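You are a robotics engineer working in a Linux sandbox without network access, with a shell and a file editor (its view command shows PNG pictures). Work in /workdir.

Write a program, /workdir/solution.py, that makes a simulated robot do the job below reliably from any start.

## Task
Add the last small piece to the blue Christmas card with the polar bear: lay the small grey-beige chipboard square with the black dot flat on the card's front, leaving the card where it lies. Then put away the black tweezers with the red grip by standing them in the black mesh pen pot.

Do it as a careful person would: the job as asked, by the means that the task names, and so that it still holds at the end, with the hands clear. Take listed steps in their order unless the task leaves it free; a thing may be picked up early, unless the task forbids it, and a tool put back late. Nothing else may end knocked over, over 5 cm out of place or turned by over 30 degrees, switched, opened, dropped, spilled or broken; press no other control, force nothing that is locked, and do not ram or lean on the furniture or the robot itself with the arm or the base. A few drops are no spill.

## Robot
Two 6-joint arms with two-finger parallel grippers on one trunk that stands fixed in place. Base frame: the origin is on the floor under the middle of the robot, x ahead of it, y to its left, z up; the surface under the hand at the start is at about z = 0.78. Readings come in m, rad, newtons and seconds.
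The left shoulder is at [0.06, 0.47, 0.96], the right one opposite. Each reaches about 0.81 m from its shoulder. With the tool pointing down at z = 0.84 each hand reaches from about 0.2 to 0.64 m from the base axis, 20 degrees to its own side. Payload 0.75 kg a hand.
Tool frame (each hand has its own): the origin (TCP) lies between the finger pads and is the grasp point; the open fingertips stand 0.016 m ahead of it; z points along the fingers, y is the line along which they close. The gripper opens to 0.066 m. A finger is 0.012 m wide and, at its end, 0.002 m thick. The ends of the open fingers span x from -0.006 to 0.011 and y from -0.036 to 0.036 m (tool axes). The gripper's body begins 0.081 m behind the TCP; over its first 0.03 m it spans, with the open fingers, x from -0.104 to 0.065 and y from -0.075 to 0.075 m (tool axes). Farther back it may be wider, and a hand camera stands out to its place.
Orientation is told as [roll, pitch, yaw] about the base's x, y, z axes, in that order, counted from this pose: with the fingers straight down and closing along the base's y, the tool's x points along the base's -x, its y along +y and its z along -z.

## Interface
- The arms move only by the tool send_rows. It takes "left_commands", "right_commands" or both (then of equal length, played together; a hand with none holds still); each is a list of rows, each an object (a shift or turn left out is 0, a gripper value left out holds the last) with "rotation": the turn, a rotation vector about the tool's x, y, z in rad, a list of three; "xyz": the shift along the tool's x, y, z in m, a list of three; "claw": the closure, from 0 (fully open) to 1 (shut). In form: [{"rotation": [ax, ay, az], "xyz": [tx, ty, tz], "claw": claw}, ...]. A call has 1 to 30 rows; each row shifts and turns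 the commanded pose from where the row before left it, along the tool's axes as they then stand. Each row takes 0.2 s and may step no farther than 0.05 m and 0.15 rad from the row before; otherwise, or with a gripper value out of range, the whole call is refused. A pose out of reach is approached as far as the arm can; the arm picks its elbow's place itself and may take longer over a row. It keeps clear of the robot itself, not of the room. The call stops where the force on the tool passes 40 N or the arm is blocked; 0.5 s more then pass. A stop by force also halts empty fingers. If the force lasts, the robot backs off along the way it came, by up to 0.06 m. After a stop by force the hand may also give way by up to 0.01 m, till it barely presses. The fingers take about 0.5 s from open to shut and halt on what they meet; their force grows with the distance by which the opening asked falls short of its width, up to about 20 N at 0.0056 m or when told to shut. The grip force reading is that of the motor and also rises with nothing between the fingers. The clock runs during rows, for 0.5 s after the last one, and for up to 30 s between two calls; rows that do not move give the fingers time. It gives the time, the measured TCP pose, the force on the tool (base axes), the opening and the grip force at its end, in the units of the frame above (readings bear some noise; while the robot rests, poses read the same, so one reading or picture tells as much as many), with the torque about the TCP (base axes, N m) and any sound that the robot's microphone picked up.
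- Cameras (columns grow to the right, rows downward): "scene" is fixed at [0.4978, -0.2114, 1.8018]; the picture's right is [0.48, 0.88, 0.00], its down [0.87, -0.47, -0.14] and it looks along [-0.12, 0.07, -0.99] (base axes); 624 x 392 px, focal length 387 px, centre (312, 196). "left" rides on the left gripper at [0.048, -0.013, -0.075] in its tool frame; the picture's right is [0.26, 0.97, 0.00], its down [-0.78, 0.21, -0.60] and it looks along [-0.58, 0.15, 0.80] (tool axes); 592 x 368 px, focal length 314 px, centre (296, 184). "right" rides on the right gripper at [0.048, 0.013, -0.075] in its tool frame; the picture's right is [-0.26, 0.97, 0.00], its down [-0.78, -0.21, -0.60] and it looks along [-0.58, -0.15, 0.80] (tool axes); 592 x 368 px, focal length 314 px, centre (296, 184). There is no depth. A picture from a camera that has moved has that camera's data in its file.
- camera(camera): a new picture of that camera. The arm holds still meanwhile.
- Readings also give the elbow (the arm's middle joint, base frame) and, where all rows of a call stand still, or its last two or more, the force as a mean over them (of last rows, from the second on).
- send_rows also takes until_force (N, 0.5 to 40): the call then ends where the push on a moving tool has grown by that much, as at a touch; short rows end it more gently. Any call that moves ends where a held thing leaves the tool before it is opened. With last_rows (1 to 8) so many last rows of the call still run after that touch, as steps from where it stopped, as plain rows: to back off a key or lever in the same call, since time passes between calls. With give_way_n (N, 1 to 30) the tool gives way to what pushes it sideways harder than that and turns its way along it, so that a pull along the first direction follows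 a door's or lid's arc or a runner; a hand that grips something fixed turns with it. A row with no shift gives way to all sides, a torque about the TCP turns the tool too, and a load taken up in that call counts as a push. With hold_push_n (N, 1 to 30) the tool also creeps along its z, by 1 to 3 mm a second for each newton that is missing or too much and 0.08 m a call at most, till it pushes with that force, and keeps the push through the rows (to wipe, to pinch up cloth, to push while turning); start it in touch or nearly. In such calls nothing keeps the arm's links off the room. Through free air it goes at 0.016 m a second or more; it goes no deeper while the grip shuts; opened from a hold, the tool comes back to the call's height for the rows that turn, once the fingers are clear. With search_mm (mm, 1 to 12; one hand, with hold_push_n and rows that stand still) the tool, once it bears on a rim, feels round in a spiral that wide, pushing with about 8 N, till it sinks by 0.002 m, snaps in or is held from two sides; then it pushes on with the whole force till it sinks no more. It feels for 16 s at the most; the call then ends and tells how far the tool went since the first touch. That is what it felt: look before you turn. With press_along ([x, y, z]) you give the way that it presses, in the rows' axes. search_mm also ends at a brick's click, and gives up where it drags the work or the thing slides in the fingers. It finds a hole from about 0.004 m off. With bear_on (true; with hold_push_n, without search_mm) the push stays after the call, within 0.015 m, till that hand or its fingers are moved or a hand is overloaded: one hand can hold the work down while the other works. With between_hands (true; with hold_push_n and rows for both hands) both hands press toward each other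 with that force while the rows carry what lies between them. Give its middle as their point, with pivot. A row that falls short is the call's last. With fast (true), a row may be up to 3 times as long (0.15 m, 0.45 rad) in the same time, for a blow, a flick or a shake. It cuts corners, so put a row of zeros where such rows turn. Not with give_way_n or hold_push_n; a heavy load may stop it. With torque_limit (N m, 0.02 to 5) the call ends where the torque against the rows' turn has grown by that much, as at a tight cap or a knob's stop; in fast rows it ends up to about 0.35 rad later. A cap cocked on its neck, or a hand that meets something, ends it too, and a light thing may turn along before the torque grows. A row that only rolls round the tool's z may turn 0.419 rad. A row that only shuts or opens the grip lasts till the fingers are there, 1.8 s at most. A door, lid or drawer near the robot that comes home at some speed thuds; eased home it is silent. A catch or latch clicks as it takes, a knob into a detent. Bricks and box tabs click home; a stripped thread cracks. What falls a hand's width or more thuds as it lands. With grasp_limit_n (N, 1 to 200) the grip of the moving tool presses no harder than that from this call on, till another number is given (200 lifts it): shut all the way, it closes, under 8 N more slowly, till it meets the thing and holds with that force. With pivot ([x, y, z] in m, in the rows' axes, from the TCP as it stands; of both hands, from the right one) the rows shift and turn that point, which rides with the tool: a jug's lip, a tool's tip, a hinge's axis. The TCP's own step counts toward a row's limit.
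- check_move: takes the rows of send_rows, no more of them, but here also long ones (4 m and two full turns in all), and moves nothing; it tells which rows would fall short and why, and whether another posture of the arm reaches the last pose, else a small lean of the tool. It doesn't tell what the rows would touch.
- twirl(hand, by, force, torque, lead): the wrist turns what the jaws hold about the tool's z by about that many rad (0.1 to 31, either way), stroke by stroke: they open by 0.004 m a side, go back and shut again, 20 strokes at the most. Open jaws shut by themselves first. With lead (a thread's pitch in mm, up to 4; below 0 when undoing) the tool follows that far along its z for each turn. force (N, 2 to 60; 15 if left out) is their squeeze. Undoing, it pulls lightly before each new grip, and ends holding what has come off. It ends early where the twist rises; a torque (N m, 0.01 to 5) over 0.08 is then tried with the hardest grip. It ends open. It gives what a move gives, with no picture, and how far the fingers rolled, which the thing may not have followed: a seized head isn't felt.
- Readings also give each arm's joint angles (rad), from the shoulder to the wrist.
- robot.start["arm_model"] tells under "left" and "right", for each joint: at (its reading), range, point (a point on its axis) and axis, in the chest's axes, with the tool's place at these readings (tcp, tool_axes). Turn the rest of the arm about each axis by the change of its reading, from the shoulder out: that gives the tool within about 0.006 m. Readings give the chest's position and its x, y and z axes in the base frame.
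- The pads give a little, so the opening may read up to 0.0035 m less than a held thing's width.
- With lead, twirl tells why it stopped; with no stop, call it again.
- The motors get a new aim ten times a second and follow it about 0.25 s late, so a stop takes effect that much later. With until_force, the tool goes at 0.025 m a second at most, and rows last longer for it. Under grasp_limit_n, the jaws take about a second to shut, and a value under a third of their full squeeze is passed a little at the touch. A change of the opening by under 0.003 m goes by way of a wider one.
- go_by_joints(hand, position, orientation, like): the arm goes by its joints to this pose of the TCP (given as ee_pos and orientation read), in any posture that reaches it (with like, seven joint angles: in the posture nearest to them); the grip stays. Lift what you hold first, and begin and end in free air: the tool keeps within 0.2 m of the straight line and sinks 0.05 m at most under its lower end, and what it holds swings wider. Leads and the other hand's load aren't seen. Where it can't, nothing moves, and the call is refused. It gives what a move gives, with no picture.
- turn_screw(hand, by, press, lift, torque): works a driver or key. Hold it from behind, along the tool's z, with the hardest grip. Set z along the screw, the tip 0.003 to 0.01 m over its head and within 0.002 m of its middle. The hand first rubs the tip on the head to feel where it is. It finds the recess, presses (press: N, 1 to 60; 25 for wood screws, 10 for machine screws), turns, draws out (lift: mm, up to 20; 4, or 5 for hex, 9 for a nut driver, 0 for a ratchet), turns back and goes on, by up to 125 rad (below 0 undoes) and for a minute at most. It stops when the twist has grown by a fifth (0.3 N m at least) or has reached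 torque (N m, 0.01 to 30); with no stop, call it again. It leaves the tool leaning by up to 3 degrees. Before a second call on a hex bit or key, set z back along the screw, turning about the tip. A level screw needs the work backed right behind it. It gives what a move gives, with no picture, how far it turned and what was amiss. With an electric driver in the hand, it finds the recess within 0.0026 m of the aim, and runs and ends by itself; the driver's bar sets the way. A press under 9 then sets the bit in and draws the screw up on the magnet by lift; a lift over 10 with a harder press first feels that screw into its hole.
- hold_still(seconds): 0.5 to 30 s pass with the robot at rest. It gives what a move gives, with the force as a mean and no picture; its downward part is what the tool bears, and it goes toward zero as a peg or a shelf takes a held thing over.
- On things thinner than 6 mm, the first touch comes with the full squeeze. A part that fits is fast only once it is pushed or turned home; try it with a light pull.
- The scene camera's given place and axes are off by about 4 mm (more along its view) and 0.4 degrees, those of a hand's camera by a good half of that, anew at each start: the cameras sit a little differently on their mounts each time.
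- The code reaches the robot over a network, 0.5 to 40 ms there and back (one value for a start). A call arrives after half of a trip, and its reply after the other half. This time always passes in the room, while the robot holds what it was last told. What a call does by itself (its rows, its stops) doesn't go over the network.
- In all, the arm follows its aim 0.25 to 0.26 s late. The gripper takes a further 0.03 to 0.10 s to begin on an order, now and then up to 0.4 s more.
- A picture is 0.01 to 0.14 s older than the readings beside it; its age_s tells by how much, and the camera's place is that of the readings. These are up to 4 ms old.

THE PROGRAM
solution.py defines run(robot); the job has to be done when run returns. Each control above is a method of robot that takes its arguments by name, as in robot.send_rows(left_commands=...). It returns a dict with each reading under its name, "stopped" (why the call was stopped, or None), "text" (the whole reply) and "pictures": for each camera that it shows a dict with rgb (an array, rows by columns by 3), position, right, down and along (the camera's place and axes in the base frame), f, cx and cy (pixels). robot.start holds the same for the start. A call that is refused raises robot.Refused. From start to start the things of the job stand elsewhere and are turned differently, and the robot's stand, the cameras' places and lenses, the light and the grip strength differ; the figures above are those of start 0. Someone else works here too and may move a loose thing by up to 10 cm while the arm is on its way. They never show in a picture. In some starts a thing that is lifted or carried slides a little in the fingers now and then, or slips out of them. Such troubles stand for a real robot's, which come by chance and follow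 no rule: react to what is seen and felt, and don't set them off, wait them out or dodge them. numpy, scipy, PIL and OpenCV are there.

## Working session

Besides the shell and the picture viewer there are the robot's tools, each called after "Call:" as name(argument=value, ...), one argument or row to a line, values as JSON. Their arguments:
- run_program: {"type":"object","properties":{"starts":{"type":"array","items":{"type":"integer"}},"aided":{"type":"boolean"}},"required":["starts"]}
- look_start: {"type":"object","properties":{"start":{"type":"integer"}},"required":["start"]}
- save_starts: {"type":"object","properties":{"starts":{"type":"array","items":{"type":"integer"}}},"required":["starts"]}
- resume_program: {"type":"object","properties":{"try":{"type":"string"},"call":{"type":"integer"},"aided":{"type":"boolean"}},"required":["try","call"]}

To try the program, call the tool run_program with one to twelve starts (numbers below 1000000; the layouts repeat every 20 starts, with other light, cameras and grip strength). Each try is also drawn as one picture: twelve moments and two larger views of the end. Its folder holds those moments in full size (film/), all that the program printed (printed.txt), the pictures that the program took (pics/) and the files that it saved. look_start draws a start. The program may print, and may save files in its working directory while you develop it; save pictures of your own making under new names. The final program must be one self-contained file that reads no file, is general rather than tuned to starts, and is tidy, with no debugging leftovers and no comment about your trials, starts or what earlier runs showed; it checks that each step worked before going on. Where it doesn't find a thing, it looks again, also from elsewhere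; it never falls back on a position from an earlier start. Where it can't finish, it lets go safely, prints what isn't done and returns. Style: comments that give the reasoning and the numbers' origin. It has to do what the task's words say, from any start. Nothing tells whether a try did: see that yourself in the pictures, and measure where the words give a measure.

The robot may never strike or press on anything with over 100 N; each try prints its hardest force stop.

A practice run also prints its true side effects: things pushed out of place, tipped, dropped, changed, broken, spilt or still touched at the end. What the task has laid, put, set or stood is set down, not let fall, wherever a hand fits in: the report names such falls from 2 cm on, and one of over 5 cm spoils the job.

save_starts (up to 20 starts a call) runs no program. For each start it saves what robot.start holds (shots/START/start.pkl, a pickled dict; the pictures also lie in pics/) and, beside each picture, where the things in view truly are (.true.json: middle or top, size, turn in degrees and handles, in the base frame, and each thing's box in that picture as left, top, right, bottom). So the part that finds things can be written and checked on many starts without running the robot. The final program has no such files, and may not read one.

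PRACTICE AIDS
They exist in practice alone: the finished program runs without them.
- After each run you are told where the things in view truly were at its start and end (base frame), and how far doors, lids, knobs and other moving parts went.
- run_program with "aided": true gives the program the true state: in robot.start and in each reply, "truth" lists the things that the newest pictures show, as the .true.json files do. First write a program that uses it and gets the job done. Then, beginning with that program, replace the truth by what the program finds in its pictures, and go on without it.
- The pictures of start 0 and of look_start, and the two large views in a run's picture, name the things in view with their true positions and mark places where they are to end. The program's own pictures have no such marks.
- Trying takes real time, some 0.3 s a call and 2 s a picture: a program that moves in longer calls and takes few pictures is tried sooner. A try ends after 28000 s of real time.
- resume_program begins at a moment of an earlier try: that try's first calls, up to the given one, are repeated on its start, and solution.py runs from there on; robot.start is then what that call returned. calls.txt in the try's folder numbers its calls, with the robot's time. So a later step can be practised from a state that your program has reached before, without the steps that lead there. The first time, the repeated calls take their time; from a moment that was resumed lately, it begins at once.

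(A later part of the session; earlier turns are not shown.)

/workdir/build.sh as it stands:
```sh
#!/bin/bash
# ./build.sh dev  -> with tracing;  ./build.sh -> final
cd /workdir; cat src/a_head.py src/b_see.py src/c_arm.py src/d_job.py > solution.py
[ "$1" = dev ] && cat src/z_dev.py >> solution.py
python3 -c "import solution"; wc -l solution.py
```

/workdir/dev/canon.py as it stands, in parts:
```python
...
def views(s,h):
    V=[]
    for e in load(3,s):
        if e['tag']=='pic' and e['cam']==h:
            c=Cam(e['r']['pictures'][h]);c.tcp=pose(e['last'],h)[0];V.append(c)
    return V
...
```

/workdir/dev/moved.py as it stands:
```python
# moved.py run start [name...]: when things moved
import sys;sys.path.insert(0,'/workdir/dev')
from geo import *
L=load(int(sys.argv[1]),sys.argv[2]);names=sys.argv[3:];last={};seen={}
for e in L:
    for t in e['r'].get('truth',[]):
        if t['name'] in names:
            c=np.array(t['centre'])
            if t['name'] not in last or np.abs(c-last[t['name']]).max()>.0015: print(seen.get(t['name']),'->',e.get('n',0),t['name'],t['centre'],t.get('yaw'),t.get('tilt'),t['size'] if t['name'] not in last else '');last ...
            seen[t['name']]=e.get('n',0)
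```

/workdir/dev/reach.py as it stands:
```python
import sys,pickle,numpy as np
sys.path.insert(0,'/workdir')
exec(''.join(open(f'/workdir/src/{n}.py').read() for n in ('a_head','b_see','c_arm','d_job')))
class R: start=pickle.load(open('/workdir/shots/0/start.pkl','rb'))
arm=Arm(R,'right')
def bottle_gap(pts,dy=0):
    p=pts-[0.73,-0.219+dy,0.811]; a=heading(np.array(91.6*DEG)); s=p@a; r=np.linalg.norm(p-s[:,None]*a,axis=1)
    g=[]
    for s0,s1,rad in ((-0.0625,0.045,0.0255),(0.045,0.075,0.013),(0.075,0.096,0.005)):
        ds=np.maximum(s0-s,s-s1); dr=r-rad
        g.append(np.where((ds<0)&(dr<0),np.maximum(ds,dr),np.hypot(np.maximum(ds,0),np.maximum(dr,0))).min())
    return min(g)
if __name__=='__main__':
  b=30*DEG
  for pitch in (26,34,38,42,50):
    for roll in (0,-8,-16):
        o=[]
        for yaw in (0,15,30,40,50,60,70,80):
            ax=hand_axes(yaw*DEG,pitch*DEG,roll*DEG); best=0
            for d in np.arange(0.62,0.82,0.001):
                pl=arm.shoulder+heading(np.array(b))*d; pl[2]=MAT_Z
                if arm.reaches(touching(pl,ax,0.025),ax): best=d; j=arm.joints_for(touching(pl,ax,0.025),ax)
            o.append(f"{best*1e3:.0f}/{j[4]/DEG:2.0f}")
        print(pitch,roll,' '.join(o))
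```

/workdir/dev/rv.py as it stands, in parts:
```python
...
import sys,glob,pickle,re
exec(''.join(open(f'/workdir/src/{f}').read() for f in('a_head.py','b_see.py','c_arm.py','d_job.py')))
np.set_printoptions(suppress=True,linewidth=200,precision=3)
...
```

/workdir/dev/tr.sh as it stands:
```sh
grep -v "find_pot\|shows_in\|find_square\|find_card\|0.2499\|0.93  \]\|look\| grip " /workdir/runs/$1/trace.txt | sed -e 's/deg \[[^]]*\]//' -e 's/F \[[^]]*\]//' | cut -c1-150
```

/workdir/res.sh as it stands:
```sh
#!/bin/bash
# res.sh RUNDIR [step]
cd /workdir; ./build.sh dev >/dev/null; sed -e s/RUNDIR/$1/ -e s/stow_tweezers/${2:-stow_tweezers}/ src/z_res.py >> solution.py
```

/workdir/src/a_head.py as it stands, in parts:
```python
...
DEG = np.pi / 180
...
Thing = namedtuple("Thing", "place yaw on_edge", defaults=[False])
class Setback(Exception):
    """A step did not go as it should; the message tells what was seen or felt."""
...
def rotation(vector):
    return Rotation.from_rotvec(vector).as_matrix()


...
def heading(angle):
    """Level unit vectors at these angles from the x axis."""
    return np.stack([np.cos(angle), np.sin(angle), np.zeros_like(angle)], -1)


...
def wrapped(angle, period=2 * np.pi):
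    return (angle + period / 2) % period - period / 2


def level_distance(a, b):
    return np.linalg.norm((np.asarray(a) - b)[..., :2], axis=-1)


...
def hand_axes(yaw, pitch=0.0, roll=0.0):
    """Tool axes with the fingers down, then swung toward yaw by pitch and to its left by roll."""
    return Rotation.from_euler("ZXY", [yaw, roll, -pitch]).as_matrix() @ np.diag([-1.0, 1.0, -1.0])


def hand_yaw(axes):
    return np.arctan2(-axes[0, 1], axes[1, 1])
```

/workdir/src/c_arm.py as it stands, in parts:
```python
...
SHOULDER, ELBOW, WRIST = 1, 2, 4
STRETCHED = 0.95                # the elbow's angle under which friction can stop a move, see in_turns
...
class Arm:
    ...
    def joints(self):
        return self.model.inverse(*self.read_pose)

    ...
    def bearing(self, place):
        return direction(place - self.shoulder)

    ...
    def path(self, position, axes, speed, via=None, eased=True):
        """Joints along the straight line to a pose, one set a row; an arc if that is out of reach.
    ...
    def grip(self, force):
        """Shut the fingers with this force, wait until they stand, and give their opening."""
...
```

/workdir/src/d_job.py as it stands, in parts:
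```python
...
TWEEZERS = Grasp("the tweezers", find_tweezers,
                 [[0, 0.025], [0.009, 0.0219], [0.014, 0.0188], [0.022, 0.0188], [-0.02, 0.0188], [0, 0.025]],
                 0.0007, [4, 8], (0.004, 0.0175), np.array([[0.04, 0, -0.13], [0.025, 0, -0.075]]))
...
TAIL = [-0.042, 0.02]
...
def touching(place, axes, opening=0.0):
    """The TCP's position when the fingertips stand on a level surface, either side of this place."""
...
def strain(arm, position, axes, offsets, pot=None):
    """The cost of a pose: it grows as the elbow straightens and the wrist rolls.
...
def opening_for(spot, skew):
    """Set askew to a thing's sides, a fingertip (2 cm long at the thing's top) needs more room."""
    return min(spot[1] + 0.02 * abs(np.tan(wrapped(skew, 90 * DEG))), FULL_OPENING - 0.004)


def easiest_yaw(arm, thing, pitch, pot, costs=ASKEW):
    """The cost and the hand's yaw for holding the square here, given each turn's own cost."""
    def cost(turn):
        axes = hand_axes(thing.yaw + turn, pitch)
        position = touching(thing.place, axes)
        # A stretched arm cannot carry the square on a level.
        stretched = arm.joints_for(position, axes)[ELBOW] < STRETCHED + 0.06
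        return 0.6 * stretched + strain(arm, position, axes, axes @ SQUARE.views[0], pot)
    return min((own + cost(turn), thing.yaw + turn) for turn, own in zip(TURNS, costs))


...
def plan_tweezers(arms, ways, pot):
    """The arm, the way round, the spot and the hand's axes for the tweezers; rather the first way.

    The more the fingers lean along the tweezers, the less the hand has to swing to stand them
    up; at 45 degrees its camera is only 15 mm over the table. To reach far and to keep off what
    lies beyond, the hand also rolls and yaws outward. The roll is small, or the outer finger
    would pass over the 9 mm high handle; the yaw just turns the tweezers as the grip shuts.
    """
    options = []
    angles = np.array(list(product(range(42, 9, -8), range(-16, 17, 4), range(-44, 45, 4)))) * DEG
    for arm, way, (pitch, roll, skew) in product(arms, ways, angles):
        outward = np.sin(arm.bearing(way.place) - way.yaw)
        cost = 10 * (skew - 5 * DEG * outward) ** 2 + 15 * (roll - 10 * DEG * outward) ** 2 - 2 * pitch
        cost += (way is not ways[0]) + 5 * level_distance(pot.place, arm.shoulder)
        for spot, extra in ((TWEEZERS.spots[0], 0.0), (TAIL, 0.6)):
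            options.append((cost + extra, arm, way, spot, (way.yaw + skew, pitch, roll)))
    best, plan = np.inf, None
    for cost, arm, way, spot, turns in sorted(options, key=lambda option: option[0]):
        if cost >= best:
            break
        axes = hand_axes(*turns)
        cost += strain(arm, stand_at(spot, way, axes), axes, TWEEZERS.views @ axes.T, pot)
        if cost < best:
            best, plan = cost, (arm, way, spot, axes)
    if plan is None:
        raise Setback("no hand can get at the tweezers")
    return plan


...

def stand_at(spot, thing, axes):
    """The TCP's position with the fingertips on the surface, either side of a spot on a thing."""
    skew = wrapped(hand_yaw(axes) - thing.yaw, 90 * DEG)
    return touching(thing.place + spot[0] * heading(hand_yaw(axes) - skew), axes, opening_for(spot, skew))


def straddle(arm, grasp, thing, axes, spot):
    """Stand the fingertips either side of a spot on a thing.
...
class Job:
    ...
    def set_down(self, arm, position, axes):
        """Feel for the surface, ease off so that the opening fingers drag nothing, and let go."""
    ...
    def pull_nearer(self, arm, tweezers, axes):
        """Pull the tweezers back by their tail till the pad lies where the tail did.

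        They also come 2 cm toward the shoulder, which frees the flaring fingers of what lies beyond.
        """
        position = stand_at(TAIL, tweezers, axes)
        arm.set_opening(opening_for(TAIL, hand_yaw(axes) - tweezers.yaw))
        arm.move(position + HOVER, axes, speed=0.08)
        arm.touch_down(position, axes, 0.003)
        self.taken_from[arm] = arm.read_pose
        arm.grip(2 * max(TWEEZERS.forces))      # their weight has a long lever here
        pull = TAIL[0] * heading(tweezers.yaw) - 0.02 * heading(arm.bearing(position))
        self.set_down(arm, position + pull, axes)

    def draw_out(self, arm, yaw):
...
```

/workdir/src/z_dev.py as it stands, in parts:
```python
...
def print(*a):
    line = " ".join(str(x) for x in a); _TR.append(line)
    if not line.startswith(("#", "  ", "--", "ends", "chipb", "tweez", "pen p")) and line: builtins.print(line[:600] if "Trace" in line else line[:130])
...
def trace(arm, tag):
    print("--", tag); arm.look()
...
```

```bash
cd /workdir && python3 dev/moved.py 65 201 "glue bottle" | cut -c1-150; sh dev/tr.sh 065_start201 | head -42 | cut -c1-130
```

```text
None -> 2 glue bottle [0.73, -0.219, 0.811] 0.0 90 [0.051, 0.051, 0.125]
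9 -> 10 glue bottle [0.728, -0.218, 0.815] -55.0 96 
10 -> 11 glue bottle [0.72, -0.221, 0.813] -13.0 91 
11 -> 12 glue bottle [0.719, -0.222, 0.811] -12.0 90 
23 -> 24 glue bottle [0.721, -0.228, 0.811] -30.0 90 
24 -> 25 glue bottle [0.726, -0.228, 0.811] -32.0 90 
31 -> 32 glue bottle [0.728, -0.228, 0.811] -32.0 90 
33 -> 34 glue bottle [0.734, -0.23, 0.812] -30.0 90 
chipboar[0.376, 0.0, 0.785] y-54.0 t0 tweezers[0.706, -0.127, 0.79] y-95.0 t0 pen pot[0.355, -0.306, 0.829] y70.0 t0
    find_tweezers [ 700.4 -133.9  786. ] y82.0
#3(1) t96.7 r move to [ 0.6291 -0.235   0.8758] err [ 1.4 -2.1 -0.1]   w66.0/0.0  
    find_tweezers [ 701.1 -144.5  786. ] y84.0
#5(1) t98.3 r move to [ 0.657  -0.2052  0.8461] err [-1.7 -0.3 -0.2]   w66.0/0.1  
    find_tweezers [ 701.1 -139.3  786. ] y84.0
#6(0) t98.3 r level twist [3.4 4.6 0.2] rise 3.7 w66.0/0.1  
    find_tweezers [ 703.  -126.9  786. ] y82.0
#7(1) t100.5 r set_opening  w30.9/0.1  
#12(5) t113.4 r move to [ 0.6967 -0.1291  0.8224] err [-1.4 -2.3 -6.5]   w30.9/0.0  
    find_tweezers None
Setback: the hand does not see the tweezers at the same place as before
#15(1) t122.6 r move to [ 0.2498 -0.52    1.1   ] err [-0.4  0.7  5.3]   w30.9/0.1  
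#16(1) t123.7 r set_opening  w66.0/0.1  
    find_tweezers [ 700.3 -133.9  786. ] y80.0
#19(1) t133.8 r move to [ 0.6255 -0.2325  0.8758] err [-0.7 -1.2 -1.1]   w66.0/0.1  
    find_tweezers [ 702. -142.  786.] y84.0
#21(1) t135.5 r move to [ 0.6558 -0.2011  0.8461] err [ 0.5  0.2 -0.7]   w66.0/0.0  
    find_tweezers [ 702.5 -136.9  786. ] y84.0
#22(0) t135.5 r level twist [ 3.7  4.5 -0.3] rise 3.3 w66.0/0.0  
    find_tweezers [ 705.2 -125.1  786. ] y80.0
#23(1) t137.8 r set_opening  w22.4/0.0  
#24(1) t143.1 r move to [ 0.693  -0.1697  0.8207] err [-2.4  0.7 -1.1]   w22.4/0.0  
#26(2) t147.8 r touch_down to [ 0.693  -0.1697  0.8077] err [0.9 3.6 5.1]   w22.4/0.1  
#27(1) t149.3 r set_opening  w7.1/19.2  tweezers[0.713, -0.128, 0.792] y-104.0 t14
#28(1) t150.2 r set_opening  w7.1/18.7  
#30(2) t157.7 r move to [ 0.6676 -0.2196  0.8147] err [-0.9  2.6 -1. ]   w7.1/18.6  tweezers[0.687, -0.176, 0.797] y-104.0 t14
#32(2) t160.3 r touch_down to [ 0.6676 -0.2196  0.8077] err [-0.3  2.9  1.7]   w7.1/18.7  tweezers[0.688, -0.175, 0.793] y-104.0 t
#33(1) t161.4 r move to [ 0.6673 -0.2167  0.8105] err [0.3 0.2 0. ]   w7.1/19.2  tweezers[0.688, -0.175, 0.794] y-104.0 t14
#34(1) t162.5 r set_opening  w16.3/0.1  tweezers[0.689, -0.174, 0.79] y-103.0 t0
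#35(1) t163.8 r move to [ 0.6678 -0.2159  0.8263] err [-0.7  0.  -1.7]   w16.3/0.0  
Setback: the tweezers had to be pulled nearer first
#37(1) t171.3 r move to [ 0.2498 -0.52    1.1   ] err [1.3 0.4 0.4]   w16.3/0.0  
#38(1) t172.6 r set_opening  w66.0/0.2  
    find_tweezers [ 683.  -180.7  786. ] y74.0
#41(1) t182.4 r move to [ 0.6226 -0.2865  0.8764] err [ 2.2 -0.5 -0.8]   w66.0/0.0  
    find_tweezers [ 680.3 -198.4  786. ] y76.0
#43(1) t183.9 r move to [ 0.6433 -0.2622  0.8458] err [ 0.2 -0.3  0.6]   w66.0/0.1  
    find_tweezers [ 678.8 -196.1  786. ] y76.0
#44(0) t183.9 r level twist [ 4.   3.8 -0.1] rise 2.9 w66.0/0.1  
    find_tweezers [ 682.6 -180.6  786. ] y74.0
#45(1) t187.4 r set_opening  w26.9/0.1  
```

```bash
cd /workdir && cat > /tmp/g.py <<'E'
import sys,glob,re; sys.path.insert(0,'/workdir/dev')
from reach import *
pot=Thing(np.array([.40,-.35,.78]),0.)
def best(th,spot):
    b=np.inf
    for roll,skew in product(range(-16,1,4),range(-44,1,4)):
        outward=np.sin(arm.bearing(th.place)-th.yaw)
        c=10*(skew*DEG-5*DEG*outward)**2+15*(roll*DEG-10*DEG*outward)**2
        if c>b: continue
        ax=hand_axes(th.yaw+skew*DEG,42*DEG,roll*DEG)
        b=min(b,c+strain(arm,stand_at(spot,th,ax),ax,TWEEZERS.views@ax.T,pot))
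    return b
for f in sorted(glob.glob('runs/0[3-6]*/trace.txt')):
    if f[5:8] not in ('030','031','038','046','048','060','064','065'): continue
    L=open(f).read().split('\n')
    for i,l in enumerate(L):
        if ' r level' in l and 'find_tweezers [' in L[i+1]:
            v=np.array(re.search(r'\[(.*)\]',L[i+1]).group(1).split(),float)/1e3; yaw=float(L[i+1].split('y')[-1])
            d=level_distance(v,arm.shoulder)
            if d<0.703: continue
            arm.twist=rotation(np.array(re.search(r'twist \[([^\]]*)\]',l).group(1).split(),float)*DEG); arm.rise=float(re.search(r'rise (\S+)',l).group(1))/1e3
            th=Thing(v,yaw*DEG)
            rest='\n'.join(L[i+2:]); m=re.search(r'Setback: (.{40})|find_rim',rest); calls=re.findall(r'#\d+\((\d)\) \S+ r move',rest[:m.start()] if m else '')
            print(f[5:17],v[:2],yaw,round(d,3),'pad-tail %.2f'%(best(th,TWEEZERS.spots[0])-best(th,TAIL)),''.join(calls[:4]),m and m.group(1))
E
python3 /tmp/g.py
```

```text
030_start127 [ 0.6887 -0.1434] 76.0 0.709 pad-tail 0.14 2111 None
030_start130 [ 0.6839 -0.1311] 76.0 0.71 pad-tail 0.30 4312 None
031_start147 [ 0.6902 -0.14  ] 76.0 0.711 pad-tail 0.19 4211 None
038_start136 [ 0.685 -0.146] 76.0 0.704 pad-tail 0.11 1111 None
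038_start150 [ 0.6841 -0.1284] 78.0 0.712 pad-tail 0.42 4211 None
038_start156 [ 0.6874 -0.1412] 76.0 0.708 pad-tail 0.14 3443 stopped in row 13 (right hand): the held
046_start167 [ 0.6893 -0.1416] 76.0 0.71 pad-tail 0.14 411 None
046_start170 [ 0.6855 -0.1276] 76.0 0.713 pad-tail 0.39 5 the hand does not see the tweezers at th
048_start176 [ 0.6882 -0.1411] 76.0 0.709 pad-tail 0.13 1412 None
060_start187 [ 0.6891 -0.1426] 76.0 0.709 pad-tail 0.14 221 stopped in row 15 (right hand): the held
060_start190 [ 0.6818 -0.1331] 76.0 0.707 pad-tail 0.24 4111 stopped in row 9 (right hand): the held 
064_start196 [ 0.6889 -0.142 ] 76.0 0.709 pad-tail 0.13 2312 None
064_start200 [ 0.6909 -0.117 ] 80.0 0.723 pad-tail 0.35 2112 None
064_start201 [ 0.7032 -0.1263] 80.0 0.729 pad-tail 0.57 50 the right hand cannot reach [ 0.708 -0.1
064_start201 [ 0.7041 -0.1261] 80.0 0.73 pad-tail 0.60 1211 the tweezers had to be pulled nearer fir
064_start201 [ 0.6989 -0.1758] 74.0 0.703 pad-tail 0.06 41 the right hand cannot reach [ 0.705 -0.1
064_start201 [ 0.6989 -0.1764] 74.0 0.703 pad-tail 0.05 24 the right hand cannot reach [ 0.704 -0.1
064_start201 [ 0.6982 -0.1754] 74.0 0.703 pad-tail 0.05 124 the right hand cannot reach [ 0.705 -0.1
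064_start204 [ 0.6819 -0.0927] 80.0 0.727 pad-tail 0.94 1212 the tweezers had to be pulled nearer fir
064_start204 [ 0.677  -0.1331] 74.0 0.703 pad-tail 0.16 1211 None
064_start205 [ 0.7064 -0.1017] 78.0 0.744 pad-tail inf 1213 the tweezers had to be pulled nearer fir
064_start205 [ 0.7038 -0.1461] 70.0 0.721 pad-tail 0.39 21 stopped in row 11 (right hand): the held
065_start201 [ 0.703  -0.1269] 82.0 0.729 pad-tail 0.56 5 the hand does not see the tweezers at th
065_start201 [ 0.7052 -0.1251] 80.0 0.732 pad-tail 0.63 1211 the tweezers had to be pulled nearer fir
```

```bash
cd /workdir && python3 - <<'E'
import sys
sys.path.insert(0,'/workdir/dev'); from sub import sub
sub('d_job.py',[("(TAIL, 0.6)","(TAIL, 0.45)")])
E
./res.sh 064_start201; python3 dev/moved.py 64 199 "pen pot" | cut -c1-150; sed -n '/^#68(/,/^#110(/p' runs/064_start199/trace.txt | grep -v "look\|find_square\|find_card\|shows_in\|0.2499\| grip " | sed -e 's/deg \[[^]]*\]//' -e 's/F \[[^]]*\]//' | cut -c1-130
```

```text
None -> 0 pen pot [0.425, -0.243, 0.829] 155.0 0 [0.08, 0.08, 0.098]
108 -> 109 pen pot [0.389, -0.269, 0.829] 148.0 0 
#68(1) t130.1 r set_opening  w66.0/0.1  
    find_pot [ 426. -238.  780.] y0.0
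    find_tweezers [ 474.9 -220.   780. ] y302.0
#70(1) t139.7 r move to [ 0.5413 -0.3879  0.93  ] err [ 0.1 -1.7  2.5]   w66.0/0.0  
#72(2) t142.5 r move to [ 0.5232 -0.3361  0.8704] err [0.7 0.6 1.1]   w66.0/0.0  
    find_tweezers [ 469.9 -238.3  780. ] y124.0
#74(1) t144.2 r move to [ 0.4974 -0.3068  0.8398] err [1.8 0.3 3.1]   w66.0/0.1  
    find_tweezers [ 470.6 -237.9  780. ] y124.0
#75(0) t144.2 r level twist [ 1.5 -1.7 -0.7] rise 2.5 w66.0/0.1  
    find_tweezers [ 474.7 -241.7  786. ] y122.0
#76(1) t148.8 r set_opening  w21.1/0.1  
#77(1) t150.3 r move to [ 0.4969 -0.2825  0.82  ] err [-0.5 -0.2 -0.5]   w21.1/0.0  
#80(3) t154.5 r touch_down to [ 0.4969 -0.2825  0.807 ] err [-0.7 -0.1 -1.2]   w21.8/1.7  tweezers[0.478, -0.23, 0.786] y127.0 t1
#81(1) t156.1 r set_opening  w0.0/25.2  tweezers[0.475, -0.228, 0.785] y123.0 t3
#82(1) t157.0 r set_opening  w0.0/25.8  
#83(1) t159.1 r move to [ 0.5192 -0.3181  0.814 ] err [-1.3  2.4 -0.3]   w0.0/25.7  
#86(3) t162.9 r touch_down to [ 0.5192 -0.3181  0.807 ] err [-0.3  0.6 -2.8]   w0.0/25.6  
#87(1) t164.0 r move to [ 0.5189 -0.3175  0.8052] err [ 0.   0.  -0.9]   w0.0/26.1  
#88(1) t165.4 r set_opening  w8.2/0.2  
#89(1) t166.7 r move to [ 0.5192 -0.3178  0.8201] err [0.3 0.4 0.1]   w8.2/0.0  
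Setback: the tweezers had to be pulled nearer first
#90(1) t168.2 r set_opening  w20.1/0.1  
#91(1) t169.4 r move to [ 0.5194 -0.3177  0.8233] err [0.2 0.1 1. ]   w20.1/0.1  
#92(1) t170.9 r set_opening  w32.0/0.1  
#93(1) t172.8 r move to [ 0.5195 -0.3178  0.8494] err [ 0.   0.6 -0.2]   w32.0/0.0  
#94(1) t174.6 r move to [ 0.5446 -0.3882  0.93  ] err [-0.2  1.1 -1.6]   w32.0/0.1  
#96(1) t181.4 r set_opening  w66.0/0.1  
    find_pot [ 426. -238.  780.] y0.0
    find_tweezers [ 471.6 -217.4  780. ] y298.0
#99(2) t191.6 r move to [ 0.5577 -0.3751  0.93  ] err [-0.2  2.  -0.8]   w66.0/0.1  
#101(2) t195.2 r move to [ 0.5326 -0.327   0.87  ] err [3.  0.1 1.8]   w66.0/0.1  
    find_tweezers [ 469.3 -237.1  780. ] y120.0
#103(1) t196.9 r move to [ 0.5048 -0.3014  0.8393] err [ 1.3 -0.8  0.4]   w66.0/0.0  
    find_tweezers [ 469.6 -236.1  780. ] y120.0
#104(0) t196.9 r level twist [ 2.  -1.8 -0.8] rise 2.3 w66.0/0.0  
    find_tweezers [ 468.4 -225.8  780. ] y120.0
#105(1) t200.3 r set_opening  w21.1/0.1  
#106(1) t201.9 r move to [ 0.49   -0.2673  0.814 ] err [0.2 0.3 1.7]   w21.1/0.1  
#108(2) t204.8 r touch_down to [ 0.49   -0.2673  0.801 ] err [0.6 0.4 1.6]   w21.1/0.1  
#109(1) t207.8 r set_opening  w4.1/16.4  tweezers[0.462, -0.232, 0.785] y139.0 t5 pen pot[0.389, -0.269, 0.829] y148.0 t0
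#110(1) t208.7 r set_opening  w4.1/17.0  
```

Call:
resume_program(
  try="064_start201",
  call=47,
  aided=true,
)

```text
start 201: the program ran to its end; ended at 215 s after 67 calls; force stops 0; side effects: none; picture: runs/066_start201/film.png
truly, at the start (base frame, m): chipboard square middle [0.404, 0.144, 0.781], turned -39.0 degrees; tweezers middle [0.688, -0.189, 0.791], turned -99.0 degrees; pen pot middle [0.355, -0.306, 0.829], turned 70.0 degrees; card front middle [0.394, 0.001, 0.782], turned to -0.0 degrees (shut 0.0, open 172.0); ribbon bow middle [0.41, -0.025, 0.786], turned to -0.0 degrees (shut -4.0, open 60.0); ribbon bow middle [0.436, -0.042, 0.783], turned to -4.5 degrees (shut -9.0, open 60.0); wax pick middle [0.587, 0.013, 0.79], turned 99.0 degrees
truly, at the end (base frame, m): chipboard square middle [0.376, 0.0, 0.785], turned -54.0 degrees; tweezers middle [0.334, -0.307, 0.839], turned -159.0 degrees; pen pot middle [0.355, -0.307, 0.829], turned 71.0 degrees; tweezer grip middle [0.336, -0.308, 0.847], turned to -0.0 degrees (shut 0.0, open 4.0); card offcut middle [0.525, 0.594, 0.784], turned -95.0 degrees; card offcut middle [0.525, 0.618, 0.784], turned -91.0 degrees; scrap tray middle [0.525, 0.63, 0.792], turned -90.0 degrees; card offcut middle [0.525, 0.642, 0.784], turned -87.0 degrees; card offcut middle [0.525, 0.666, 0.784], turned -83.0 degrees
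truly, parts that move: card front turns from 0 (shut) to 172 (open) degrees: -0 at the start, -0 to -0 on the way, -0 at the end; ribbon bow turns from -4 (shut) to 60 (open) degrees: -0 at the start, -0 to -0 on the way, -0 at the end; ribbon bow turns from -9 (shut) to 60 (open) degrees: -4.5 at the start, -4.5 to -4.5 on the way, -4.5 at the end; tweezer grip turns from 0 (shut) to 4 (open) degrees: -0 at the start, -0 to -0 on the way, -0 at the end; sequin box lid turns from 0 (shut) to 150 (open) degrees: -0 at the start, -0 to -0 on the way, -0 at the end; ribbon bow turns from -9 (shut) to 60 (open) degrees: -4.5 at the start, -4.5 to -4.5 on the way, -4.5 at the end; ribbon bow turns from -4 (shut) to 60 (open) degrees: 1 at the start, 1 to 1 on the way, 1 at the end
Setback: the tweezers had to be pulled nearer first
```

```bash
cd /workdir && python3 dev/moved.py 66 201 "glue bottle" | cut -c1-150
```

```text
None -> 2 glue bottle [0.73, -0.219, 0.811] 0.0 90 [0.051, 0.051, 0.125]
7 -> 8 glue bottle [0.732, -0.221, 0.811] -12.0 90 
8 -> 9 glue bottle [0.734, -0.222, 0.811] -13.0 90 
10 -> 11 glue bottle [0.737, -0.223, 0.811] -16.0 90 
```

```bash
cd /workdir && python3 - <<'E'
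import sys
sys.path.insert(0,'/workdir/dev'); from sub import sub
sub('d_job.py',[("""        They also come 2 cm toward the shoulder, which frees the flaring fingers of what lies beyond.
""","""        From far out they also come 2 cm inward, to keep the flaring fingers off what lies beyond.
"""),("""        arm.grip(2 * max(TWEEZERS.forces))      # their weight has a long lever here
        pull = TAIL[0] * heading(tweezers.yaw) - 0.02 * heading(arm.bearing(position))
        self.set_down(arm, position + pull, axes)
""","""        # Their weight has a long lever here, hence the double squeeze.
        if arm.grip(2 * max(TWEEZERS.forces)) < 0.002:
            raise Setback("the fingers have missed the tweezers' tail")
        inward = -0.02 * heading(arm.bearing(position)) * (arm.joints[ELBOW] < STRETCHED)
        self.set_down(arm, position + TAIL[0] * heading(tweezers.yaw) + inward, axes)
"""),
('''def stand_at(spot, thing, axes):
    """The TCP's position with the fingertips on the surface, either side of a spot on a thing."""
    skew = wrapped(hand_yaw(axes) - thing.yaw, 90 * DEG)
    return touching(thing.place + spot[0] * heading(hand_yaw(axes) - skew), axes, opening_for(spot, skew))


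''',''),
('''def easiest_yaw(''','''def stand_at(spot, thing, axes):
    """The TCP's position with the fingertips on the surface, either side of a spot on a thing."""
    skew = wrapped(hand_yaw(axes) - thing.yaw, 90 * DEG)
    return touching(thing.place + spot[0] * heading(hand_yaw(axes) - skew), axes, opening_for(spot, skew))


def easiest_yaw(''')])
E
./build.sh dev; rm -rf src_bak10; cp -r src src_bak10
```

```text
1483 solution.py
```

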